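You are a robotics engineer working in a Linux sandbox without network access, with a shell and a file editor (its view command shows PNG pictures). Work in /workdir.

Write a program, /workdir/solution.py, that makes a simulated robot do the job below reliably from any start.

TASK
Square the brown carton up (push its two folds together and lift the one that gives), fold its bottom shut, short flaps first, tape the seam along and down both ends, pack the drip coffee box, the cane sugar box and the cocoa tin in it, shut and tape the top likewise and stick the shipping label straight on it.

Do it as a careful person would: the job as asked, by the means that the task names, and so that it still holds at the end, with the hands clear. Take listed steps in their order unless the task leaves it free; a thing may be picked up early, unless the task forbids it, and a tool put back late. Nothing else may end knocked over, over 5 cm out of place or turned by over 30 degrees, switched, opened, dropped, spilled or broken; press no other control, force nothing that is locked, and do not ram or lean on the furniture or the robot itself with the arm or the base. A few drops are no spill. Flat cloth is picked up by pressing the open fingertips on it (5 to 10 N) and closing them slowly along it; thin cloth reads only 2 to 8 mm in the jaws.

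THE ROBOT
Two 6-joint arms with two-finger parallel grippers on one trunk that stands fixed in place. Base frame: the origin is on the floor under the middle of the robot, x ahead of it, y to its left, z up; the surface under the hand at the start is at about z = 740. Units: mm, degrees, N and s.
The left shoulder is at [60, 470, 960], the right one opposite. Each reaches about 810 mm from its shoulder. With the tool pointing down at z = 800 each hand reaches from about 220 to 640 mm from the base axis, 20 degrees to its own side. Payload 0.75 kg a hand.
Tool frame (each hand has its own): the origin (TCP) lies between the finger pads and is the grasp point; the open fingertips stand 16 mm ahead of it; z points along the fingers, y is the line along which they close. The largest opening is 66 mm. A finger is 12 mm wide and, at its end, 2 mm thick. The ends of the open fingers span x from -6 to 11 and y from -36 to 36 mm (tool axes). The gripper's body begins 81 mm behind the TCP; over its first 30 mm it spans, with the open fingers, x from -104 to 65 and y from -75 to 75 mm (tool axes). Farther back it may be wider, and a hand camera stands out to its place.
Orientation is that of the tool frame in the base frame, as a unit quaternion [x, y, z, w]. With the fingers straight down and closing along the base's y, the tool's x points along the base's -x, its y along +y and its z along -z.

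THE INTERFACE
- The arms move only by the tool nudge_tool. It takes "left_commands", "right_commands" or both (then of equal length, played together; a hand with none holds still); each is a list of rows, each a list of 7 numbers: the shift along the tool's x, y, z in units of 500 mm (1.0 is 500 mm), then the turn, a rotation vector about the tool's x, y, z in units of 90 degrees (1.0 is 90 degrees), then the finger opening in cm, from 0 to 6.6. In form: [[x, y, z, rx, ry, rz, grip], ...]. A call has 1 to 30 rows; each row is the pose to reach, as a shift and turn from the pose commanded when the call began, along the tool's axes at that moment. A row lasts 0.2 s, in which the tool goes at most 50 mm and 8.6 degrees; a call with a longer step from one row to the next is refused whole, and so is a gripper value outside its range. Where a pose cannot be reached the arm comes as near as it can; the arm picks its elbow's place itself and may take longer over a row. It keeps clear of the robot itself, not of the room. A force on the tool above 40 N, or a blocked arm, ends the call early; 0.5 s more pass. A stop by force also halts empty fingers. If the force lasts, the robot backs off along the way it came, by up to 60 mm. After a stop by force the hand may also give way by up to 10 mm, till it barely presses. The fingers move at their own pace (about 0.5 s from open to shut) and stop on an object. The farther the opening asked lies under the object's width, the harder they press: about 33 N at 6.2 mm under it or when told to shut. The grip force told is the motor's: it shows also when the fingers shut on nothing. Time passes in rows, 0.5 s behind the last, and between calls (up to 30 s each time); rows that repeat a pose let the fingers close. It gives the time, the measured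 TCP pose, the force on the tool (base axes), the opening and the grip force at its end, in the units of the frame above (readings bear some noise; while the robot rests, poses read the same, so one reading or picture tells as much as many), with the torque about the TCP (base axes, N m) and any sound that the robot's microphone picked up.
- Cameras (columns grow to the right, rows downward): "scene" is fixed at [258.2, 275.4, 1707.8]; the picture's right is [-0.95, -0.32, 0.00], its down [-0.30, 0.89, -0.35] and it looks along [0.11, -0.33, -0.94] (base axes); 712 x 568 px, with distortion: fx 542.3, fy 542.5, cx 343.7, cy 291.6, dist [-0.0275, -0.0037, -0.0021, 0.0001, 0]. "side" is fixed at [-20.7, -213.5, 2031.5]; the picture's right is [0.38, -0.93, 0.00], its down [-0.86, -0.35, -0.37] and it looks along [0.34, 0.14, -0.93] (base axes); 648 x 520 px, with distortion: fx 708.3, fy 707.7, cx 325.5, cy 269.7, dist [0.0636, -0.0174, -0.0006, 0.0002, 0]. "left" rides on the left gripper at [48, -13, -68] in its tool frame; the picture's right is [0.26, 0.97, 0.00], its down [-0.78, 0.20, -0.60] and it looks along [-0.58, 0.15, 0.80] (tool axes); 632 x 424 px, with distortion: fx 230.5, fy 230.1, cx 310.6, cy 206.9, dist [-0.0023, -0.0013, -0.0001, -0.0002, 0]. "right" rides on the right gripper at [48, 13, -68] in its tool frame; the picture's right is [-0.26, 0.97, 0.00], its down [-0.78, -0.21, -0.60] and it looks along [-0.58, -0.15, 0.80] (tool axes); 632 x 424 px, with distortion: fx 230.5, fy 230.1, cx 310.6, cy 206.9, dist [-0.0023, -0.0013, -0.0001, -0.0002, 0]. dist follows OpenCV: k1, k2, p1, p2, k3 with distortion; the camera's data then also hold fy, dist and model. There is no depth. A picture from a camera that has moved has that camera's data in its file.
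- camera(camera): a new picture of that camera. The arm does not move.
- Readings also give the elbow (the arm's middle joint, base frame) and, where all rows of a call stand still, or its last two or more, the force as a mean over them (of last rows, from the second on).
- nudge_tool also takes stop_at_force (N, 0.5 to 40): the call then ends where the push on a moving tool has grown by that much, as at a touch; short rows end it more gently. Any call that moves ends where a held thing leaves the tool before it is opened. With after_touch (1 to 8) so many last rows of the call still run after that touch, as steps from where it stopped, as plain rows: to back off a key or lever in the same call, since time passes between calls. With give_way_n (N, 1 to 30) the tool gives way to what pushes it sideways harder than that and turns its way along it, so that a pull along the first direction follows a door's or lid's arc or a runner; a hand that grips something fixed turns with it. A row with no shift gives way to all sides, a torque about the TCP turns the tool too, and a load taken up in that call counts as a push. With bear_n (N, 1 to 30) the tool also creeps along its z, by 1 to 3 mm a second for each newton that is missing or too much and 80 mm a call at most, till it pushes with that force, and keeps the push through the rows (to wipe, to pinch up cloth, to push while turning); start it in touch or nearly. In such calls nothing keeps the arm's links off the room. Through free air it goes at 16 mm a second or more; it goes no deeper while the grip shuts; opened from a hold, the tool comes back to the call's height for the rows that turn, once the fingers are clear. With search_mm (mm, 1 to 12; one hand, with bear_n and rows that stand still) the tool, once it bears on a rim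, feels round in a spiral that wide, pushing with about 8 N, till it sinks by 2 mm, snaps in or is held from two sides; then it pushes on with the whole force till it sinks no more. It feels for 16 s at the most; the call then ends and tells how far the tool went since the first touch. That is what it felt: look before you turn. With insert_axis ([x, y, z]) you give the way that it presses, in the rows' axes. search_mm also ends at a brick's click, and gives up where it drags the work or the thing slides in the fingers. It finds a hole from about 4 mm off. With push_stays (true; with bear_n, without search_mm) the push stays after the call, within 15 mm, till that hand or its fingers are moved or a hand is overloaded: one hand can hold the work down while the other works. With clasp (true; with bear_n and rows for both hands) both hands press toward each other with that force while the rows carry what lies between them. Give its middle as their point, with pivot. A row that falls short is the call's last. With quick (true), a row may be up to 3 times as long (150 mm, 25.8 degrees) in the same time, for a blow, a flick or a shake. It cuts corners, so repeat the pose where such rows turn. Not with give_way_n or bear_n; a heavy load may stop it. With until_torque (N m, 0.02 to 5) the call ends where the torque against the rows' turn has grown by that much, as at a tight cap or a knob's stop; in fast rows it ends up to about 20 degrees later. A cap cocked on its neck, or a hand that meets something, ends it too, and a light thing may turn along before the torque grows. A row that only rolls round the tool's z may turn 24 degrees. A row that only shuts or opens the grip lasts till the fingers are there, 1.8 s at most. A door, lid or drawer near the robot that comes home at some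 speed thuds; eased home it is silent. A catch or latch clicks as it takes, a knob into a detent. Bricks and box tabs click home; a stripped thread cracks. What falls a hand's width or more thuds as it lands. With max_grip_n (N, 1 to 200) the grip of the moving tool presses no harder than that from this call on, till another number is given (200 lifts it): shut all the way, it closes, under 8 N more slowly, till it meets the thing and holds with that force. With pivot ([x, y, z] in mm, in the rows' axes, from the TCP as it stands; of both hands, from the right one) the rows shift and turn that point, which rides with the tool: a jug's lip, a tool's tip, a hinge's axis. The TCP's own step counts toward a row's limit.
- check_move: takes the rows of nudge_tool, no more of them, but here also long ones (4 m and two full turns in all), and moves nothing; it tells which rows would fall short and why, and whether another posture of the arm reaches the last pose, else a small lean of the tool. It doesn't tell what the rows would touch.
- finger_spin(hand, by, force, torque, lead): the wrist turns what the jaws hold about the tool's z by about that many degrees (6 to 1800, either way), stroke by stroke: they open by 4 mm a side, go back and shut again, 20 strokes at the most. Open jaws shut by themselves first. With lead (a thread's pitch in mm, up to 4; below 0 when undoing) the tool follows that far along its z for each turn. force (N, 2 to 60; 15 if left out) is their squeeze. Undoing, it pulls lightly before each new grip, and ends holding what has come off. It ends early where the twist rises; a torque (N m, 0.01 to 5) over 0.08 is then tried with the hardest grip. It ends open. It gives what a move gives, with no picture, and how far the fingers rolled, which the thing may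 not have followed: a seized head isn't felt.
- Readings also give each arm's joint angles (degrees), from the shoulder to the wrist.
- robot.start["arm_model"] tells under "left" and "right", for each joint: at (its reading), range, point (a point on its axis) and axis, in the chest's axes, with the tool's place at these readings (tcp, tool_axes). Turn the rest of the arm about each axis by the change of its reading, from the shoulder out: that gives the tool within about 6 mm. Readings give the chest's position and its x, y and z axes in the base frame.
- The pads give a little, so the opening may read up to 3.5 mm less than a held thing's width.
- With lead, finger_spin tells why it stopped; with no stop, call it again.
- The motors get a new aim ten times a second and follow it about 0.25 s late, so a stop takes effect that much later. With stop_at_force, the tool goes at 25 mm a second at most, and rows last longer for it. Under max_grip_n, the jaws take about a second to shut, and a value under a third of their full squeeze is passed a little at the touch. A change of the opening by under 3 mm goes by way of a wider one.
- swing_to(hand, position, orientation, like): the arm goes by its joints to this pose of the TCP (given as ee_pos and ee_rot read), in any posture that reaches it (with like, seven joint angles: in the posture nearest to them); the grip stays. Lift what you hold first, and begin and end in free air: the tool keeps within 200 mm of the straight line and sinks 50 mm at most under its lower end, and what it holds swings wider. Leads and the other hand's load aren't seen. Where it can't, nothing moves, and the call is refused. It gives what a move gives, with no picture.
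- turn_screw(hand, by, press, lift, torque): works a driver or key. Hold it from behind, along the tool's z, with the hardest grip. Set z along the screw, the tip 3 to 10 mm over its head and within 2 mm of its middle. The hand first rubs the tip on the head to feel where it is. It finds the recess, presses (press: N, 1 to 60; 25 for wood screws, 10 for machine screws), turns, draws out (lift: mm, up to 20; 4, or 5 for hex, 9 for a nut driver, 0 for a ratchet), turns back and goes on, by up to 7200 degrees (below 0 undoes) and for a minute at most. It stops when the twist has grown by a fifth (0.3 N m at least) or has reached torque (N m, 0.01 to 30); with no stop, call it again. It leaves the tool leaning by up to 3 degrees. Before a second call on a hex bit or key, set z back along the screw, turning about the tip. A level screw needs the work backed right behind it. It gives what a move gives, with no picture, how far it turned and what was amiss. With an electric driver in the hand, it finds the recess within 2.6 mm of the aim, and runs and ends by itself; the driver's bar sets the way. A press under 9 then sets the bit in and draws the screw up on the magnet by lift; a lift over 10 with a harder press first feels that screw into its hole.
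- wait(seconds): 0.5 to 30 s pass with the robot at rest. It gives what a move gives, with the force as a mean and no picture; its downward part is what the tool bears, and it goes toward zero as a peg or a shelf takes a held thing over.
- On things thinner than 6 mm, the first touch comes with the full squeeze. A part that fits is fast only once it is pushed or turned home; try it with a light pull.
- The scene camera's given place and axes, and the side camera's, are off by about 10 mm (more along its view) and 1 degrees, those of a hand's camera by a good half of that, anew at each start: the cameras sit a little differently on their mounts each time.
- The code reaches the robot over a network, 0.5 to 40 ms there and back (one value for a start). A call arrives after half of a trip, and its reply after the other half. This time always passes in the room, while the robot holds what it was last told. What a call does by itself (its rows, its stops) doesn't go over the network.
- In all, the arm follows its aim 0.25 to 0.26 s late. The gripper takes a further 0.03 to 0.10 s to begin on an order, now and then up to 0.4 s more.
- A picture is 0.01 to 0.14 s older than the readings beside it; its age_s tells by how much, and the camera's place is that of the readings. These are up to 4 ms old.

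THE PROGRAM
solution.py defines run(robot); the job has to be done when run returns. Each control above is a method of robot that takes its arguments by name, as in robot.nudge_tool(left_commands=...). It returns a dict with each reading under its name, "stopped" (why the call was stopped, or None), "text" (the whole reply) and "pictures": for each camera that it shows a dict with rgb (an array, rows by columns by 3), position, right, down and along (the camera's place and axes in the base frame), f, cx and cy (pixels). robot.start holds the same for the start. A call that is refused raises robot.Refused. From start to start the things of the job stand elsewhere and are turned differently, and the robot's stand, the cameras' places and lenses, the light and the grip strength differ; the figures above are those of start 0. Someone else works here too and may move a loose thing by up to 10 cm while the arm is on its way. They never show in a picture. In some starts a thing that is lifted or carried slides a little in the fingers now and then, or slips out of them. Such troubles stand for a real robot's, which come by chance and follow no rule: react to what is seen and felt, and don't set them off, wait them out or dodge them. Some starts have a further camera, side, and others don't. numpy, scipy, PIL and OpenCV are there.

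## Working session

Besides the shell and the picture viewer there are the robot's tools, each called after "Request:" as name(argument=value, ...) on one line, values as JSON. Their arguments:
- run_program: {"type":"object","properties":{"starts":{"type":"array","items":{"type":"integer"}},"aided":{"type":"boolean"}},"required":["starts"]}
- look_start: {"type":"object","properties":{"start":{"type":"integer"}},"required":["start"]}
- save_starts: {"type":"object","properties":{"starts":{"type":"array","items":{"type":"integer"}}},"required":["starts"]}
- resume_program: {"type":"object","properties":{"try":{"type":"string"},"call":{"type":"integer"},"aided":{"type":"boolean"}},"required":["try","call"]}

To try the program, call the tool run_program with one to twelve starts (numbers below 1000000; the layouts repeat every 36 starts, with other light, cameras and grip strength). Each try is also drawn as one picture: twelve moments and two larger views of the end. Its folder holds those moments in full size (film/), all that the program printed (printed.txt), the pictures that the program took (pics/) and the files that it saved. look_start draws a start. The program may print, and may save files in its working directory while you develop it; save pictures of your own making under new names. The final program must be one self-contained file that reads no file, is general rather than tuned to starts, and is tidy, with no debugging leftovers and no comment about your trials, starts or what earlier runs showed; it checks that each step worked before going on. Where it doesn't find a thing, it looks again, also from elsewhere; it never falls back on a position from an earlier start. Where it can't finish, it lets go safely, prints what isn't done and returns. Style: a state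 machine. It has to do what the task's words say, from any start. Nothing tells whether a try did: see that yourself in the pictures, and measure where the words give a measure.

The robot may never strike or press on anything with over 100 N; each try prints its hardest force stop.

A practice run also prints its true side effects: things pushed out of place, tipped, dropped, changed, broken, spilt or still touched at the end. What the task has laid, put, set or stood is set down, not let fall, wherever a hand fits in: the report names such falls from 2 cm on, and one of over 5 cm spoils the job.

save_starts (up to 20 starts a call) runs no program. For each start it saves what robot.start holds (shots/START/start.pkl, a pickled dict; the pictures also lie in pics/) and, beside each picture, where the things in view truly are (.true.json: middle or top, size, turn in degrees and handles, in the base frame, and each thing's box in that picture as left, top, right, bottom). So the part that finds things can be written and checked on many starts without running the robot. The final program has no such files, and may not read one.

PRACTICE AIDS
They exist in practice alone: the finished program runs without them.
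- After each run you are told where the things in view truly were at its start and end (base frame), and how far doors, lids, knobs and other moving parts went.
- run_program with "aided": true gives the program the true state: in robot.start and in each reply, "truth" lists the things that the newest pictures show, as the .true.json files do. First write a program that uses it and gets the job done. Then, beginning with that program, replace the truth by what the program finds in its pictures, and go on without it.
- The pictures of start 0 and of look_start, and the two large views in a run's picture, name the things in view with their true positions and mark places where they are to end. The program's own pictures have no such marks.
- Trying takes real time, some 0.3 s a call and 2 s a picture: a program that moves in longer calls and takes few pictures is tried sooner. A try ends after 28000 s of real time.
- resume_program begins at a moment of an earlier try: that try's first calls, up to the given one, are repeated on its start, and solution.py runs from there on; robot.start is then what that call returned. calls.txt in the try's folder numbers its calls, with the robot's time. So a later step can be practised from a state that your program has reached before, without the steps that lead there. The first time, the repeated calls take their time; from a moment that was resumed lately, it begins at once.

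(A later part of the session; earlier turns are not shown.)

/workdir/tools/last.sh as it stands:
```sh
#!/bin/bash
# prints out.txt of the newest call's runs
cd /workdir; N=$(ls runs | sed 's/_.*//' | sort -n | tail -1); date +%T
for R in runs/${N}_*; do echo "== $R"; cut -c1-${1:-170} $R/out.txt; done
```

Request:
run_program(starts=[12,48,84,120,0,36], aided=true)

```text
start 12: the program ran to its end; ended at 21 s after 21 calls; force stops 0; side effects: mo carton back is still touched; mo carton left is still touched; picture: runs/007_start12/film.png
truly, at the start (base frame, mm): brown carton middle [433.0, -47.0, 742.0], turned -90.0 degrees; drip coffee box middle [317.0, 152.0, 761.0], turned -160.0 degrees; brown carton inside top [388.0, -47.0, 818.0], turned -90.0 degrees; cane sugar box middle [403.0, 263.0, 755.0], turned -139.0 degrees; cocoa tin middle [599.0, 94.0, 760.0], turned 92.0 degrees; shipping label middle [531.0, 258.0, 815.0], turned -90.0 degrees; label feeder middle [564.0, 258.0, 777.0], turned -90.0 degrees; brown carton back bottom flap middle [344.0, -197.0, 751.0], turned to 0.0 degrees (shut 90.0, open 0.0); brown carton front bottom flap middle [344.0, -47.0, 742.0], turned to 0.0 degrees (shut 90.0, open 0.0); brown carton left bottom flap middle [348.0, -17.0, 748.0], turned to 0.0 degrees (shut 90.0, open 0.0); brown carton back wall middle [433.0, -197.0, 751.0], turned to 178.0 degrees (shut 90.0, open 0.0); brown carton left wall middle [433.0, -17.0, 748.0], turned to 2.0 degrees (shut 90.0, open 0.0); brown carton left top flap middle [518.0, -17.0, 748.0], turned to 0.0 degrees (shut 90.0, open 0.0); brown carton back top flap middle [522.0, -197.0, 751.0], turned to 0.0 degrees (shut 90.0, open 0.0); brown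 carton front top flap middle [522.0, -47.0, 742.0], turned to 0.0 degrees (shut 90.0, open 0.0); scrap tray middle [423.0, 605.0, 754.0], turned -90.0 degrees
truly, at the end (base frame, mm): brown carton middle [451.0, -39.0, 753.0], turned -91.0 degrees; drip coffee box middle [317.0, 152.0, 761.0], turned -160.0 degrees; brown carton inside top [407.0, -29.0, 829.0], turned -91.0 degrees; cane sugar box middle [403.0, 263.0, 755.0], turned -139.0 degrees; cocoa tin middle [599.0, 94.0, 760.0], turned 92.0 degrees; shipping label middle [531.0, 258.0, 815.0], turned -90.0 degrees; brown carton left wall middle [452.0, -8.0, 756.0], turned to 2.0 degrees (shut 90.0, open 0.0); brown carton right wall middle [447.0, -218.0, 776.0], turned to 2.0 degrees (shut 90.0, open 0.0); brown carton left top flap middle [537.0, -10.0, 756.0], turned to 0.0 degrees (shut 90.0, open 0.0); brown carton back wall middle [448.0, -187.0, 779.0], turned to 178.0 degrees (shut 90.0, open 0.0); brown carton left bottom flap middle [367.0, -6.0, 756.0], turned to 0.0 degrees (shut 90.0, open 0.0); brown carton right bottom flap middle [362.0, -215.0, 776.0], turned to -0.0 degrees (shut 90.0, open 0.0); brown carton front top flap middle [540.0, -41.0, 753.0], turned to 0.1 degrees (shut 90.0, open 0.0); brown carton back top flap middle [537.0, -189.0, 779.0], turned to 0.0 degrees (shut 90.0, open 0.0); brown carton front bottom flap middle [363.0, -37.0, 753.0], turned to 0.0 degrees (shut 90.0, open 0.0); brown carton back bottom flap middle [359.0, -185.0, 779.0], turned to 0.0 degrees (shut 90.0, open 0.0)
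truly, parts that move: brown carton back bottom flap turns from 90 (shut) to 0 (open) degrees: 0 at the start, 0 to 0 on the way, 0 at the end; brown carton front bottom flap turns from 90 (shut) to 0 (open) degrees: 0 at the start, 0 to 0 on the way, 0 at the end; brown carton left bottom flap turns from 90 (shut) to 0 (open) degrees: 0 at the start, 0 to 0 on the way, 0 at the end; brown carton back wall turns from 90 (shut) to 0 (open) degrees: 178 at the start, 178 to 178 on the way, 178 at the end; brown carton left wall turns from 90 (shut) to 0 (open) degrees: 2 at the start, 2 to 2 on the way, 2 at the end; brown carton left top flap turns from 90 (shut) to 0 (open) degrees: 0 at the start, 0 to 0 on the way, 0 at the end; brown carton back top flap turns from 90 (shut) to 0 (open) degrees: 0 at the start, 0 to 0 on the way, 0 at the end; brown carton front top flap turns from 90 (shut) to 0 (open) degrees: 0 at the start, 0 to 0.1 on the way, 0.1 at the end

start 48: the program ran to its end; ended at 21 s after 21 calls; force stops 0; side effects: mo carton is still touched; mo carton right is still touched; mo carton back is still touched; picture: runs/007_start48/film.png
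truly, at the start (base frame, mm): brown carton middle [433.0, -47.0, 742.0], turned -90.0 degrees; drip coffee box middle [317.0, 152.0, 761.0], turned -160.0 degrees; brown carton inside top [388.0, -47.0, 818.0], turned -90.0 degrees; cane sugar box middle [403.0, 263.0, 755.0], turned -139.0 degrees; cocoa tin middle [599.0, 94.0, 760.0], turned 92.0 degrees; shipping label middle [531.0, 258.0, 815.0], turned -90.0 degrees; brown carton back bottom flap middle [344.0, -197.0, 751.0], turned to 0.0 degrees (shut 90.0, open 0.0); brown carton front bottom flap middle [344.0, -47.0, 742.0], turned to 0.0 degrees (shut 90.0, open 0.0); brown carton left bottom flap middle [348.0, -17.0, 748.0], turned to 0.0 degrees (shut 90.0, open 0.0); brown carton back wall middle [433.0, -197.0, 751.0], turned to 178.0 degrees (shut 90.0, open 0.0); brown carton right bottom flap middle [348.0, -227.0, 744.0], turned to -0.0 degrees (shut 90.0, open 0.0); brown carton left wall middle [433.0, -17.0, 748.0], turned to 2.0 degrees (shut 90.0, open 0.0); brown carton right wall middle [433.0, -227.0, 744.0], turned to 2.0 degrees (shut 90.0, open 0.0); label feeder middle [564.0, 258.0, 777.0], turned -90.0 degrees; brown carton back top flap middle [522.0, -197.0, 751.0], turned to 0.0 degrees (shut 90.0, open 0.0); brown carton left top flap middle [518.0, -17.0, 748.0], turned to 0.0 degrees (shut 90.0, open 0.0)
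truly, at the end (base frame, mm): brown carton middle [456.0, -42.0, 754.0], turned -92.0 degrees; drip coffee box middle [317.0, 152.0, 761.0], turned -160.0 degrees; brown carton inside top [411.0, -32.0, 830.0], turned -92.0 degrees; cane sugar box middle [403.0, 263.0, 755.0], turned -139.0 degrees; cocoa tin middle [599.0, 94.0, 760.0], turned 92.0 degrees; shipping label middle [531.0, 258.0, 815.0], turned -90.0 degrees; brown carton right wall middle [450.0, -220.0, 777.0], turned to 2.0 degrees (shut 90.0, open 0.0); brown carton left wall middle [457.0, -11.0, 757.0], turned to 2.0 degrees (shut 90.0, open 0.0); brown carton back wall middle [451.0, -190.0, 780.0], turned to 178.0 degrees (shut 90.0, open 0.0); brown carton right bottom flap middle [365.0, -218.0, 777.0], turned to -0.0 degrees (shut 90.0, open 0.0); brown carton left top flap middle [542.0, -14.0, 757.0], turned to 0.0 degrees (shut 90.0, open 0.0); brown carton right top flap middle [535.0, -223.0, 777.0], turned to -0.0 degrees (shut 90.0, open 0.0); brown carton left bottom flap middle [372.0, -8.0, 757.0], turned to 0.0 degrees (shut 90.0, open 0.0); brown carton back bottom flap middle [362.0, -187.0, 780.0], turned to 0.0 degrees (shut 90.0, open 0.0); brown carton back top flap middle [540.0, -192.0, 780.0], turned to 0.0 degrees (shut 90.0, open 0.0); brown carton front top flap middle [545.0, -44.0, 754.0], turned to 0.1 degrees (shut 90.0, open 0.0)
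truly, parts that move: brown carton back bottom flap turns from 90 (shut) to 0 (open) degrees: 0 at the start, 0 to 0 on the way, 0 at the end; brown carton front bottom flap turns from 90 (shut) to 0 (open) degrees: 0 at the start, 0 to 0 on the way, 0 at the end; brown carton left bottom flap turns from 90 (shut) to 0 (open) degrees: 0 at the start, 0 to 0 on the way, 0 at the end; brown carton back wall turns from 90 (shut) to 0 (open) degrees: 178 at the start, 178 to 178 on the way, 178 at the end; brown carton right bottom flap turns from 90 (shut) to 0 (open) degrees: -0 at the start, -0 to -0 on the way, -0 at the end; brown carton left wall turns from 90 (shut) to 0 (open) degrees: 2 at the start, 2 to 2 on the way, 2 at the end; brown carton right wall turns from 90 (shut) to 0 (open) degrees: 2 at the start, 2 to 2 on the way, 2 at the end; brown carton back top flap turns from 90 (shut) to 0 (open) degrees: 0 at the start, 0 to 0 on the way, 0 at the end

start 84: the program crashed; ended at 0 s after 0 calls; force stops 0; side effects: none; picture: runs/007_start84/film.png
truly, at the start (base frame, mm): drip coffee box middle [317.0, 152.0, 761.0], turned -160.0 degrees; brown carton inside top [388.0, -47.0, 818.0], turned -90.0 degrees; cane sugar box middle [403.0, 263.0, 755.0], turned -139.0 degrees; cocoa tin middle [599.0, 94.0, 760.0], turned 92.0 degrees; shipping label middle [531.0, 258.0, 815.0], turned -90.0 degrees; brown carton back bottom flap middle [344.0, -197.0, 751.0], turned to 0.0 degrees (shut 90.0, open 0.0); brown carton front bottom flap middle [344.0, -47.0, 742.0], turned to 0.0 degrees (shut 90.0, open 0.0); brown carton left bottom flap middle [348.0, -17.0, 748.0], turned to 0.0 degrees (shut 90.0, open 0.0); brown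 carton back wall middle [433.0, -197.0, 751.0], turned to 178.0 degrees (shut 90.0, open 0.0); brown carton left wall middle [433.0, -17.0, 748.0], turned to 2.0 degrees (shut 90.0, open 0.0); brown carton back top flap middle [522.0, -197.0, 751.0], turned to 0.0 degrees (shut 90.0, open 0.0); brown carton front top flap middle [522.0, -47.0, 742.0], turned to 0.0 degrees (shut 90.0, open 0.0); brown carton left top flap middle [518.0, -17.0, 748.0], turned to 0.0 degrees (shut 90.0, open 0.0); label feeder middle [564.0, 258.0, 777.0], turned -90.0 degrees; red tape gun middle [457.0, -458.0, 769.0], turned 10.0 degrees
truly, at the end (base frame, mm): drip coffee box middle [317.0, 152.0, 761.0], turned -160.0 degrees; brown carton inside top [388.0, -47.0, 818.0], turned -90.0 degrees; cane sugar box middle [403.0, 263.0, 755.0], turned -139.0 degrees; cocoa tin middle [599.0, 94.0, 760.0], turned 92.0 degrees; shipping label middle [531.0, 258.0, 815.0], turned -90.0 degrees; brown carton back bottom flap middle [344.0, -197.0, 751.0], turned to 0.0 degrees (shut 90.0, open 0.0); brown carton front bottom flap middle [344.0, -47.0, 742.0], turned to 0.0 degrees (shut 90.0, open 0.0); brown carton left bottom flap middle [348.0, -17.0, 748.0], turned to 0.0 degrees (shut 90.0, open 0.0); brown carton back wall middle [433.0, -197.0, 751.0], turned to 178.0 degrees (shut 90.0, open 0.0); brown carton left wall middle [433.0, -17.0, 748.0], turned to 2.0 degrees (shut 90.0, open 0.0); brown carton back top flap middle [522.0, -197.0, 751.0], turned to 0.0 degrees (shut 90.0, open 0.0); brown carton front top flap middle [522.0, -47.0, 742.0], turned to 0.0 degrees (shut 90.0, open 0.0); brown carton left top flap middle [518.0, -17.0, 748.0], turned to 0.0 degrees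 (shut 90.0, open 0.0); label feeder middle [564.0, 258.0, 777.0], turned -90.0 degrees; red tape gun middle [457.0, -458.0, 769.0], turned 10.0 degrees
truly, parts that move: brown carton back bottom flap turns from 90 (shut) to 0 (open) degrees: 0 at the start, 0 to 0 on the way, 0 at the end; brown carton front bottom flap turns from 90 (shut) to 0 (open) degrees: 0 at the start, 0 to 0 on the way, 0 at the end; brown carton left bottom flap turns from 90 (shut) to 0 (open) degrees: 0 at the start, 0 to 0 on the way, 0 at the end; brown carton back wall turns from 90 (shut) to 0 (open) degrees: 178 at the start, 178 to 178 on the way, 178 at the end; brown carton left wall turns from 90 (shut) to 0 (open) degrees: 2 at the start, 2 to 2 on the way, 2 at the end; brown carton back top flap turns from 90 (shut) to 0 (open) degrees: 0 at the start, 0 to 0 on the way, 0 at the end; brown carton front top flap turns from 90 (shut) to 0 (open) degrees: 0 at the start, 0 to 0 on the way, 0 at the end; brown carton left top flap turns from 90 (shut) to 0 (open) degrees: 0 at the start, 0 to 0 on the way, 0 at the end
Traceback (most recent call last):
  File "solution.py", line 201, in run
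    try: (expB if s%36==0 else expA)(b,s//36)
         ~~~~~~~~~~~~~~~~~~~~~~~~~~~^^^^^^^^^
  File "solution.py", line 141, in expA
    c=V(*b.truth()['brown carton']['centre']); x=c[0]; yl=c[1]+105; yh=c[1]-105
         ~~~~~~~~~^^^^^^^^^^^^^^^^
KeyError: 'brown carton'

start 120: the program ran to its end; ended at 21 s after 21 calls; force stops 0; side effects: mo carton is still touched; mo carton right is still touched; picture: runs/007_start120/film.png
truly, at the start (base frame, mm): brown carton middle [433.0, -47.0, 742.0], turned -90.0 degrees; drip coffee box middle [317.0, 152.0, 761.0], turned -160.0 degrees; brown carton inside top [388.0, -47.0, 818.0], turned -90.0 degrees; cane sugar box middle [403.0, 263.0, 755.0], turned -139.0 degrees; cocoa tin middle [599.0, 94.0, 760.0], turned 92.0 degrees; shipping label middle [531.0, 258.0, 815.0], turned -90.0 degrees; brown carton front bottom flap middle [344.0, -47.0, 742.0], turned to 0.0 degrees (shut 90.0, open 0.0); brown carton left bottom flap middle [348.0, -17.0, 748.0], turned to 0.0 degrees (shut 90.0, open 0.0); brown carton back bottom flap middle [344.0, -197.0, 751.0], turned to 0.0 degrees (shut 90.0, open 0.0); brown carton left wall middle [433.0, -17.0, 748.0], turned to 2.0 degrees (shut 90.0, open 0.0); brown carton back wall middle [433.0, -197.0, 751.0], turned to 178.0 degrees (shut 90.0, open 0.0); brown carton left top flap middle [518.0, -17.0, 748.0], turned to 0.0 degrees (shut 90.0, open 0.0); brown carton front top flap middle [522.0, -47.0, 742.0], turned to 0.0 degrees (shut 90.0, open 0.0); brown carton back top flap middle [522.0, -197.0, 751.0], turned to 0.0 degrees (shut 90.0, open 0.0); label feeder middle [564.0, 258.0, 777.0], turned -90.0 degrees
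truly, at the end (base frame, mm): brown carton middle [455.0, -43.0, 753.0], turned -92.0 degrees; drip coffee box middle [317.0, 152.0, 761.0], turned -160.0 degrees; brown carton inside top [411.0, -33.0, 829.0], turned -92.0 degrees; cane sugar box middle [403.0, 263.0, 755.0], turned -139.0 degrees; cocoa tin middle [599.0, 94.0, 760.0], turned 92.0 degrees; shipping label middle [531.0, 258.0, 815.0], turned -90.0 degrees; brown carton back wall middle [449.0, -191.0, 779.0], turned to 178.0 degrees (shut 90.0, open 0.0); brown carton left wall middle [456.0, -12.0, 756.0], turned to 2.0 degrees (shut 90.0, open 0.0); brown carton left bottom flap middle [371.0, -9.0, 756.0], turned to 0.0 degrees (shut 90.0, open 0.0); brown carton back top flap middle [538.0, -194.0, 779.0], turned to 0.0 degrees (shut 90.0, open 0.0); brown carton left top flap middle [541.0, -15.0, 756.0], turned to 0.0 degrees (shut 90.0, open 0.0); brown carton back bottom flap middle [360.0, -187.0, 779.0], turned to 0.0 degrees (shut 90.0, open 0.0); brown carton front bottom flap middle [366.0, -39.0, 753.0], turned to -0.0 degrees (shut 90.0, open 0.0); brown carton front top flap middle [544.0, -46.0, 753.0], turned to 0.0 degrees (shut 90.0, open 0.0); red tape gun middle [457.0, -458.0, 769.0], turned 10.0 degrees; label feeder middle [564.0, 258.0, 777.0], turned -90.0 degrees
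truly, parts that move: brown carton front bottom flap turns from 90 (shut) to 0 (open) degrees: 0 at the start, 0 to 0 on the way, -0 at the end; brown carton left bottom flap turns from 90 (shut) to 0 (open) degrees: 0 at the start, 0 to 0 on the way, 0 at the end; brown carton back bottom flap turns from 90 (shut) to 0 (open) degrees: 0 at the start, 0 to 0 on the way, 0 at the end; brown carton left wall turns from 90 (shut) to 0 (open) degrees: 2 at the start, 2 to 2 on the way, 2 at the end; brown carton back wall turns from 90 (shut) to 0 (open) degrees: 178 at the start, 178 to 178 on the way, 178 at the end; brown carton left top flap turns from 90 (shut) to 0 (open) degrees: 0 at the start, 0 to 0 on the way, 0 at the end; brown carton front top flap turns from 90 (shut) to 0 (open) degrees: 0 at the start, 0 to 0 on the way, 0 at the end; brown carton back top flap turns from 90 (shut) to 0 (open) degrees: 0 at the start, 0 to 0 on the way, 0 at the end

start 0: the program ran to its end; ended at 34 s after 24 calls; force stops 0; side effects: mo carton left bottom is still touched; mo gun is still touched; picture: runs/007_start0/film.png
truly, at the start (base frame, mm): brown carton middle [401.0, -126.0, 742.0], turned -89.0 degrees; drip coffee box middle [382.0, 290.0, 761.0], turned -33.0 degrees; brown carton inside top [357.0, -127.0, 818.0], turned -89.0 degrees; cane sugar box middle [322.0, 65.0, 755.0], turned 114.0 degrees; cocoa tin middle [432.0, 86.0, 760.0], turned 63.0 degrees; shipping label middle [509.0, 271.0, 815.0], turned -101.0 degrees; label feeder middle [541.0, 265.0, 777.0], turned -101.0 degrees; brown carton back wall middle [404.0, -276.0, 751.0], turned to 178.0 degrees (shut 90.0, open 0.0); brown carton left wall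 middle [401.0, -96.0, 748.0], turned to 2.0 degrees (shut 90.0, open 0.0); brown carton front bottom flap middle [313.0, -127.0, 742.0], turned to 0.0 degrees (shut 90.0, open 0.0); brown carton back bottom flap middle [316.0, -277.0, 751.0], turned to 0.0 degrees (shut 90.0, open 0.0); brown carton left bottom flap middle [316.0, -97.0, 748.0], turned to 0.0 degrees (shut 90.0, open 0.0); brown carton front top flap middle [490.0, -124.0, 742.0], turned to 0.0 degrees (shut 90.0, open 0.0); brown carton left top flap middle [486.0, -94.0, 748.0], turned to 0.0 degrees (shut 90.0, open 0.0); brown carton back top flap middle [493.0, -274.0, 751.0], turned to 0.0 degrees (shut 90.0, open 0.0); red tape gun middle [450.0, -536.0, 769.0], turned 32.0 degrees
truly, at the end (base frame, mm): brown carton middle [406.0, -135.0, 742.0], turned -88.0 degrees; drip coffee box middle [382.0, 290.0, 761.0], turned -33.0 degrees; brown carton inside top [362.0, -137.0, 818.0], turned -88.0 degrees; cane sugar box middle [322.0, 65.0, 755.0], turned 114.0 degrees; cocoa tin middle [432.0, 86.0, 760.0], turned 63.0 degrees; shipping label middle [509.0, 271.0, 815.0], turned -101.0 degrees; brown carton left bottom flap middle [321.0, -108.0, 748.0], turned to 0.3 degrees (shut 90.0, open 0.0); brown carton front bottom flap middle [318.0, -138.0, 742.0], turned to 0.0 degrees (shut 90.0, open 0.0); brown carton left wall middle [406.0, -105.0, 748.0], turned to 2.0 degrees (shut 90.0, open 0.0); red tape gun middle [411.0, -279.0, 956.0], turned 95.0 degrees; brown carton left top flap middle [490.0, -103.0, 748.0], turned to 0.0 degrees (shut 90.0, open 0.0); brown carton front top flap middle [495.0, -133.0, 742.0], turned to 0.0 degrees (shut 90.0, open 0.0); brown carton back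 bottom flap middle [322.0, -288.0, 751.0], turned to 0.0 degrees (shut 90.0, open 0.0); brown carton back wall middle [411.0, -285.0, 751.0], turned to 178.0 degrees (shut 90.0, open 0.0); brown carton back top flap middle [500.0, -283.0, 751.0], turned to 0.0 degrees (shut 90.0, open 0.0); label feeder middle [541.0, 265.0, 777.0], turned -101.0 degrees
truly, parts that move: brown carton back wall turns from 90 (shut) to 0 (open) degrees: 178 at the start, 178 to 178 on the way, 178 at the end; brown carton left wall turns from 90 (shut) to 0 (open) degrees: 2 at the start, 2 to 2 on the way, 2 at the end; brown carton front bottom flap turns from 90 (shut) to 0 (open) degrees: 0 at the start, 0 to 0 on the way, 0 at the end; brown carton back bottom flap turns from 90 (shut) to 0 (open) degrees: 0 at the start, 0 to 0 on the way, 0 at the end; brown carton left bottom flap turns from 90 (shut) to 0 (open) degrees: 0 at the start, 0 to 0.3 on the way, 0.3 at the end; brown carton front top flap turns from 90 (shut) to 0 (open) degrees: 0 at the start, 0 to 0 on the way, 0 at the end; brown carton left top flap turns from 90 (shut) to 0 (open) degrees: 0 at the start, 0 to 0 on the way, 0 at the end; brown carton back top flap turns from 90 (shut) to 0 (open) degrees: 0 at the start, 0 to 0 on the way, 0 at the end

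start 36: the program crashed; ended at 0 s after 1 calls; force stops 0; side effects: none; picture: runs/007_start36/film.png
truly, at the start (base frame, mm): brown carton middle [402.0, -126.0, 742.0], turned -89.0 degrees; drip coffee box middle [382.0, 290.0, 761.0], turned -33.0 degrees; brown carton inside top [357.0, -126.0, 818.0], turned -89.0 degrees; cane sugar box middle [322.0, 65.0, 755.0], turned 114.0 degrees; cocoa tin middle [432.0, 86.0, 760.0], turned 63.0 degrees; shipping label middle [509.0, 271.0, 815.0], turned -101.0 degrees; brown carton left bottom flap middle [316.0, -97.0, 748.0], turned to 0.0 degrees (shut 90.0, open 0.0); brown carton front bottom flap middle [313.0, -127.0, 742.0], turned to 0.0 degrees (shut 90.0, open 0.0); brown carton left wall middle [401.0, -95.0, 748.0], turned to 2.0 degrees (shut 90.0, open 0.0); brown carton back bottom flap middle [316.0, -277.0, 751.0], turned to 0.0 degrees (shut 90.0, open 0.0); brown carton left top flap middle [486.0, -94.0, 748.0], turned to 0.0 degrees (shut 90.0, open 0.0); brown carton back wall middle [404.0, -275.0, 751.0], turned to 178.0 degrees (shut 90.0, open 0.0); brown carton front top flap middle [490.0, -124.0, 742.0], turned to 0.0 degrees (shut 90.0, open 0.0); label feeder middle [541.0, 265.0, 777.0], turned -101.0 degrees; brown carton back top flap middle [493.0, -274.0, 751.0], turned to 0.0 degrees (shut 90.0, open 0.0)
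truly, at the end (base frame, mm): brown carton middle [402.0, -126.0, 742.0], turned -89.0 degrees; drip coffee box middle [382.0, 290.0, 761.0], turned -33.0 degrees; brown carton inside top [357.0, -126.0, 818.0], turned -89.0 degrees; cane sugar box middle [322.0, 65.0, 755.0], turned 114.0 degrees; cocoa tin middle [432.0, 86.0, 760.0], turned 63.0 degrees; shipping label middle [509.0, 271.0, 815.0], turned -101.0 degrees; brown carton left bottom flap middle [316.0, -97.0, 748.0], turned to 0.0 degrees (shut 90.0, open 0.0); brown carton front bottom flap middle [313.0, -127.0, 742.0], turned to 0.0 degrees (shut 90.0, open 0.0); brown carton left wall middle [401.0, -95.0, 748.0], turned to 2.0 degrees (shut 90.0, open 0.0); brown carton back bottom flap middle [316.0, -277.0, 751.0], turned to 0.0 degrees (shut 90.0, open 0.0); brown carton left top flap middle [486.0, -94.0, 748.0], turned to 0.0 degrees (shut 90.0, open 0.0); brown carton back wall middle [404.0, -275.0, 751.0], turned to 178.0 degrees (shut 90.0, open 0.0); brown carton front top flap middle [490.0, -124.0, 742.0], turned to 0.0 degrees (shut 90.0, open 0.0); label feeder middle [541.0, 265.0, 777.0], turned -101.0 degrees; brown carton back top flap middle [493.0, -274.0, 751.0], turned to 0.0 degrees (shut 90.0, open 0.0)
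truly, parts that move: brown carton left bottom flap turns from 90 (shut) to 0 (open) degrees: 0 at the start, 0 to 0 on the way, 0 at the end; brown carton front bottom flap turns from 90 (shut) to 0 (open) degrees: 0 at the start, 0 to 0 on the way, 0 at the end; brown carton left wall turns from 90 (shut) to 0 (open) degrees: 2 at the start, 2 to 2 on the way, 2 at the end; brown carton back bottom flap turns from 90 (shut) to 0 (open) degrees: 0 at the start, 0 to 0 on the way, 0 at the end; brown carton left top flap turns from 90 (shut) to 0 (open) degrees: 0 at the start, 0 to 0 on the way, 0 at the end; brown carton back wall turns from 90 (shut) to 0 (open) degrees: 178 at the start, 178 to 178 on the way, 178 at the end; brown carton front top flap turns from 90 (shut) to 0 (open) degrees: 0 at the start, 0 to 0 on the way, 0 at the end; brown carton back top flap turns from 90 (shut) to 0 (open) degrees: 0 at the start, 0 to 0 on the way, 0 at the end
Traceback (most recent call last):
  File "solution.py", line 201, in run
    try: (expB if s%36==0 else expA)(b,s//36)
         ~~~~~~~~~~~~~~~~~~~~~~~~~~~^^^^^^^^^
  File "solution.py", line 188, in expB
    pick(b); b.go('right',V(420,-330,1060),pitched(0,90)); b.look('right')
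    ~~~~^^^
  File "solution.py", line 168, in pick
    g=b.truth()['red tape gun']; G=rot(Z,g['yaw']); H=V(*g['handles'][0])+G@V(15,0,0)
      ~~~~~~~~~^^^^^^^^^^^^^^^^
KeyError: 'red tape gun'
```

```bash
/workdir/tools/last.sh | grep -v "red tape\|STOP"; cd /workdir;  ls -l --time-style=full-iso runs/007*/log.pkl runs/007*/solution.py| awk '{print substr($7,1,8),$9}'
```

```text
16:27:39
== runs/007_start0
 roller [ 410.9 -208.5  800.6] phi 76 axis [100.   5.   0.] inhand [-38.9 -27.  227. ] F [-5.9 -2.1 -6.3] []
[14 t=22.9]  l p [301.5 -70.5 764.8] d [ 1.5 -0.5  7.8] dR [-0.3 -0.7 -0.4] F [-3.9  9.8 16.8] g 66.2
touch roller [ 414.2 -203.5  764.4] phi 76 axis [100.   1.   0.] inhand [-38.5 -28.1 227.1] F [-2.  -1.2 -0.3] []
press roller [ 413.1 -199.9  764.3] phi 75 axis [100.  -5.  -2.] inhand [-33.  -27.2 227.6] F [ 3.  -0.3 11.1] []
 roller [ 413.5 -211.2  764.8] phi 72 axis [100.  -5.  -2.] inhand [-33.3 -19.3 227.9] F [ 4.1  2.9 10.1] []
 roller [ 414.6 -236.5  764.8] phi 71 axis [100.  -4.  -2.] inhand [-33.4 -16.1 228.3] F [ 3.5  2.8 10.5] []
 roller [ 415.9 -253.4  764. ] phi 67 axis [100.  -4.  -2.] inhand [-36.   -3.7 228.5] F [3.7 2.4 8.5] []
 roller [ 411.9 -290.9  806.2] phi 75 axis [100.   7.   0.] inhand [-44.8 -23.5 226.3] F [ 0.  -0.4 -6.8] []
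taken
calls 24 t 33.5
== runs/007_start12
[4 t=6.2] touch l p [433.8  80.5 757.4] d [-1.7  4.7  0. ] dR [0.7 0.6 0.3] F [-1.9  1.1 -0.4] g 0.0
[5 t=8.5] touch r p [ 433.3 -321.4  754.9] d [-2.2  0.4  0. ] dR [-0.2  0.3  0. ] F [-1.5 -0.5 -0.5] g 0.0
[6 t=9.7]  l p [435.3  63.9 760.3] d [-0.2  8.1  3.9] dR [0.6 0.6 0.3] F [-4.   4.1  0.7] g 0.0
[6 t=9.7]  r p [ 433.3 -305.2  756.3] d [-2.2 -3.4  1.4] dR [-0.2  0.4 -0.3] F [-4.1 -2.   0.2] g 0.0
   <> carton [433.0, -45.0, 742.0] -90.0 0 bw=178 lw=2
[9 t=10.7] 0 r p [ 433.6 -303.1  756.8] d [-1.9 -8.3  0.9] dR [-0.5  0.5 -0.6] F [-3.2 -3.8  1. ] g 0.0
   <> carton [434.0, -43.0, 742.0] -90.0 0 bw=178 lw=2
[10 t=11.6] 1 r p [ 435.1 -303.4  756.9] d [ -0.4 -15.6   0. ] dR [-0.8  0.7 -1.2] F [-4.8 -7.6  1.4] g 0.0
   <> carton [435.0, -43.0, 742.0] -90.0 0 bw=178 lw=2
[11 t=12.6] 2 r p [ 437.2 -303.3  756.7] d [  1.7 -22.5  -1.2] dR [-1.1  0.7 -1.8] F [ -4.8 -10.7   1.7] g 0.0
   <> carton [438.0, -43.0, 742.0] -90.0 0 bw=178 lw=2
[12 t=13.5] 3 r p [ 439.1 -302.7  756.9] d [  3.6 -28.9  -2. ] dR [-1.4  0.8 -2.2] F [ -4.4 -13.2   1.3] g 0.0
   <> carton [441.0, -43.0, 742.0] -90.0 0 bw=178 lw=2
[13 t=14.5] 4 r p [ 441.2 -302.1  756.7] d [  5.7 -35.3  -3.2] dR [-1.7  0.8 -2.8] F [ -4.  -15.9   1.2] g 0.0
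   <> carton [443.0, -43.0, 742.0] -90.0 0 bw=178 lw=2
[14 t=15.4] 5 r p [ 443.6 -301.9  757.1] d [  8.1 -42.1  -3.8] dR [-2.   1.  -3.4] F [ -4.1 -18.7   1.4] g 0.0
   <> carton [446.0, -42.0, 742.0] -90.0 0 bw=178 lw=2
[15 t=16.3] 6 r p [ 445.6 -300.6  756.6] d [ 10.1 -47.8  -5.3] dR [-2.3  1.  -3.8] F [ -3.6 -21.6   1.6] g 0.0
   <> carton [450.0, -41.0, 742.0] -91.0 0 bw=178 lw=2
[17 t=17.5] 0 r p [ 440.6 -299.4  757.9] d [  5.1 -48.6 -16. ] dR [-2.9  2.4 -3.5] F [ -0.4 -19.7  -3.4] g 0.0
   <> carton [449.0, -40.0, 742.0] -92.0 0 bw=178 lw=2
[18 t=18.7] 1 r p [ 441.2 -298.7  769.9] d [  5.7 -49.9 -16. ] dR [-3.1  2.5 -3.7] F [ -1.1 -20.3  -2.3] g 0.0
   <> carton [450.0, -40.0, 746.0] -92.0 2 bw=178 lw=2
[19 t=19.8] 2 r p [ 442.9 -297.4  782.5] d [  7.4 -50.6 -15.4] dR [-3.1  2.3 -3.8] F [ -1.4 -20.5  -0.7] g 0.0
   <> carton [450.0, -40.0, 749.0] -92.0 4 bw=178 lw=2
[20 t=20.9] 3 r p [ 445.2 -295.3  795.6] d [  9.7 -50.5 -14.3] dR [-3.1  2.2 -3.8] F [ -0.7 -21.2  -0.7] g 0.0
   <> carton [451.0, -39.0, 753.0] -91.0 6 bw=178 lw=2
calls 21 t 20.9
== runs/007_start120
[4 t=6.3] touch l p [427.5  86.6 754.5] d [-8.   3.3  0. ] dR [ 0.7  1.3 -0.5] F [-1.3  0.1  3.6] g 0.1
[5 t=8.6] touch r p [ 434.3 -293.5  765.9] d [-1.2 -0.   0. ] dR [ 0.  -0.2  0.2] F [-1.4 -0.1  0.3] g 65.7
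[6 t=9.7]  l p [427.3  70.8 755.4] d [-8.2  7.5  1.9] dR [ 0.5  1.  -0.6] F [-2.9  2.4  3.2] g 0.1
[6 t=9.7]  r p [ 431.1 -276.5  767.6] d [-4.4 -3.   1.7] dR [-0.1  0.1  0.1] F [-2.8 -2.1  1.2] g 66.2
   <> carton [433.0, -47.0, 742.0] -90.0 0 bw=178 lw=2
[9 t=10.6] 0 r p [ 433.  -275.8  767.1] d [-2.5 -9.3  0.2] dR [-0.5  0.2 -0.4] F [-4.3 -6.2  2.3] g 66.2
   <> carton [434.0, -47.0, 742.0] -90.0 0 bw=178 lw=2
[10 t=11.6] 1 r p [ 435.8 -276.1  767.4] d [  0.3 -16.6  -0.5] dR [-0.7  0.4 -1. ] F [-4.7 -7.7  0.4] g 66.2
   <> carton [437.0, -47.0, 742.0] -90.0 0 bw=178 lw=2
[11 t=12.5] 2 r p [ 437.6 -276.1  767.2] d [  2.1 -23.6  -1.7] dR [-1.   0.4 -1.6] F [ -3.8 -11.8   1. ] g 66.2
   <> carton [440.0, -47.0, 742.0] -90.0 0 bw=178 lw=2
[12 t=13.4] 3 r p [ 439.7 -275.   767.5] d [  4.2 -29.5  -2.4] dR [-1.2  0.5 -2. ] F [ -6.  -14.1   1.4] g 66.2
   <> carton [442.0, -47.0, 742.0] -91.0 0 bw=178 lw=2
[13 t=14.3] 4 r p [ 442.8 -274.3  767.3] d [  7.3 -35.8  -3.6] dR [-1.5  0.4 -2.5] F [ -4.9 -16.8   0.9] g 66.2
   <> carton [447.0, -46.0, 742.0] -91.0 0 bw=178 lw=2
[14 t=15.3] 5 r p [ 445.1 -272.7  766.9] d [  9.6 -41.2  -5. ] dR [-1.8  0.5 -2.9] F [ -3.5 -18.8   1.8] g 66.3
   <> carton [451.0, -45.0, 742.0] -91.0 0 bw=178 lw=2
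[15 t=16.2] 6 r p [ 447.6 -271.7  767.2] d [ 12.1 -47.2  -5.7] dR [-1.9  0.6 -3.3] F [ -4.4 -21.3   1.5] g 66.3
   <> carton [454.0, -44.0, 742.0] -92.0 0 bw=178 lw=2
[17 t=17.3] 0 r p [ 442.5 -270.9  767.4] d [  7.  -48.4 -17.5] dR [-2.7  2.  -3.1] F [ -1.  -19.9  -3.2] g 66.3
   <> carton [453.0, -44.0, 742.0] -93.0 0 bw=178 lw=2
[18 t=18.4] 1 r p [ 444.  -270.1  781.4] d [  8.5 -49.6 -15.5] dR [-2.7  1.9 -3.3] F [ -0.9 -19.8  -1.8] g 66.3
   <> carton [454.0, -44.0, 746.0] -92.0 2 bw=178 lw=2
[19 t=19.5] 2 r p [ 444.9 -269.2  793.4] d [  9.4 -50.7 -15.5] dR [-2.8  1.8 -3.4] F [ -0.2 -20.   -2. ] g 66.3
   <> carton [454.0, -43.0, 750.0] -92.0 4 bw=178 lw=2
[20 t=20.6] 3 r p [ 446.3 -267.6  805.1] d [ 10.8 -51.1 -15.8] dR [-3.   1.7 -3.4] F [ -0.4 -19.9  -0.7] g 66.3
   <> carton [455.0, -43.0, 753.0] -92.0 6 bw=178 lw=2
calls 21 t 20.6
== runs/007_start36
calls 1 t 0.0
== runs/007_start48
[4 t=6.5] touch l p [428.4  85.5 754.6] d [-7.1  2.2  0. ] dR [ 0.6  1.3 -0.4] F [ 2.  -0.9  1.4] g 0.1
[5 t=8.8] touch r p [ 433.8 -323.9  753.7] d [-1.7 -0.2  0. ] dR [0.  0.2 0.1] F [0.4 0.7 0.9] g 0.1
[6 t=9.9]  l p [429.8  70.2 755.1] d [-5.7  6.9  1.5] dR [ 0.5  1.  -0.1] F [-4.4  4.3  1.7] g 0.1
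[6 t=9.9]  r p [ 430.7 -307.5  755.2] d [-4.8 -3.8  1.5] dR [-0.3  0.5  0.1] F [-3.6 -3.6  2.2] g 0.1
   <> carton [433.0, -46.0, 742.0] -90.0 0 bw=178 lw=2 rw=2
[9 t=11.0] 0 r p [ 432.9 -308.3  755.1] d [ -2.6 -11.6   0.4] dR [-0.6  0.4 -0.4] F [-4.7 -6.5  1.5] g 0.1
   <> carton [434.0, -47.0, 742.0] -90.0 0 bw=178 lw=2 rw=2
[10 t=11.9] 1 r p [ 436.2 -308.1  755.4] d [  0.7 -18.4  -0.3] dR [-0.8  0.4 -1.3] F [-4.3 -9.3  0.2] g 0.1
   <> carton [438.0, -47.0, 742.0] -90.0 0 bw=178 lw=2 rw=2
[11 t=12.8] 2 r p [ 439.  -308.3  755.8] d [  3.5 -25.6  -0.9] dR [-1.   0.4 -2. ] F [ -3.7 -12.4   1.2] g 0.1
   <> carton [441.0, -47.0, 742.0] -90.0 0 bw=178 lw=2 rw=2
[12 t=13.8] 3 r p [ 439.9 -307.2  755.7] d [  4.4 -31.5  -2. ] dR [-1.2  0.5 -2.4] F [ -3.2 -13.8   1.5] g 0.1
   <> carton [445.0, -46.0, 742.0] -91.0 0 bw=178 lw=2 rw=2
[13 t=14.7] 4 r p [ 442.5 -306.3  755.8] d [  7.  -37.6  -2.9] dR [-1.5  0.4 -2.9] F [ -3.4 -16.3   2.1] g 0.1
   <> carton [449.0, -45.0, 742.0] -91.0 0 bw=178 lw=2 rw=2
[14 t=15.6] 5 r p [ 444.5 -305.4  756.2] d [  9.  -43.7  -3.5] dR [-1.7  0.4 -3.5] F [ -4.4 -19.5   0.6] g 0.1
   <> carton [451.0, -45.0, 742.0] -91.0 0 bw=178 lw=2 rw=2
[15 t=16.5] 6 r p [ 446.6 -304.6  756.8] d [ 11.1 -49.9  -3.9] dR [-2.1  0.5 -4. ] F [ -5.6 -21.9   1.7] g 0.1
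   <> carton [455.0, -44.0, 742.0] -91.0 0 bw=178 lw=2 rw=2
[17 t=17.7] 0 r p [ 441.9 -303.2  757.9] d [  6.4 -50.5 -14.8] dR [-2.4  1.8 -3.8] F [ -1.2 -21.1  -3.5] g 0.1
   <> carton [454.0, -43.0, 742.0] -92.0 0 bw=178 lw=2 rw=2
[18 t=18.8] 1 r p [ 442.8 -302.4  769.7] d [  7.3 -51.7 -15. ] dR [-2.6  1.9 -3.9] F [ -2.1 -21.7  -2.9] g 0.1
   <> carton [455.0, -43.0, 746.0] -92.0 2 bw=178 lw=2 rw=2
[19 t=20.0] 2 r p [ 444.4 -300.9  783. ] d [  8.9 -52.2 -13.7] dR [-2.6  1.6 -4. ] F [ -1.2 -21.8  -1.4] g 0.1
   <> carton [455.0, -42.0, 750.0] -92.0 4 bw=178 lw=2 rw=2
[20 t=21.1] 3 r p [ 446.1 -299.4  796.3] d [ 10.6 -52.7 -12.4] dR [-2.6  1.5 -4.1] F [  0.  -20.2  -0.5] g 0.1
   <> carton [456.0, -42.0, 754.0] -92.0 7 bw=178 lw=2 rw=2
calls 21 t 21.1
== runs/007_start84
calls 0 t 0.0
16:26:52 runs/007_start0/log.pkl
16:25:15 runs/007_start0/solution.py
16:25:24 runs/007_start12/log.pkl
16:24:25 runs/007_start12/solution.py
16:25:26 runs/007_start120/log.pkl
16:24:26 runs/007_start120/solution.py
16:24:33 runs/007_start36/log.pkl
16:24:29 runs/007_start36/solution.py
16:25:25 runs/007_start48/log.pkl
16:24:26 runs/007_start48/solution.py
16:25:15 runs/007_start84/log.pkl
16:25:13 runs/007_start84/solution.py
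```

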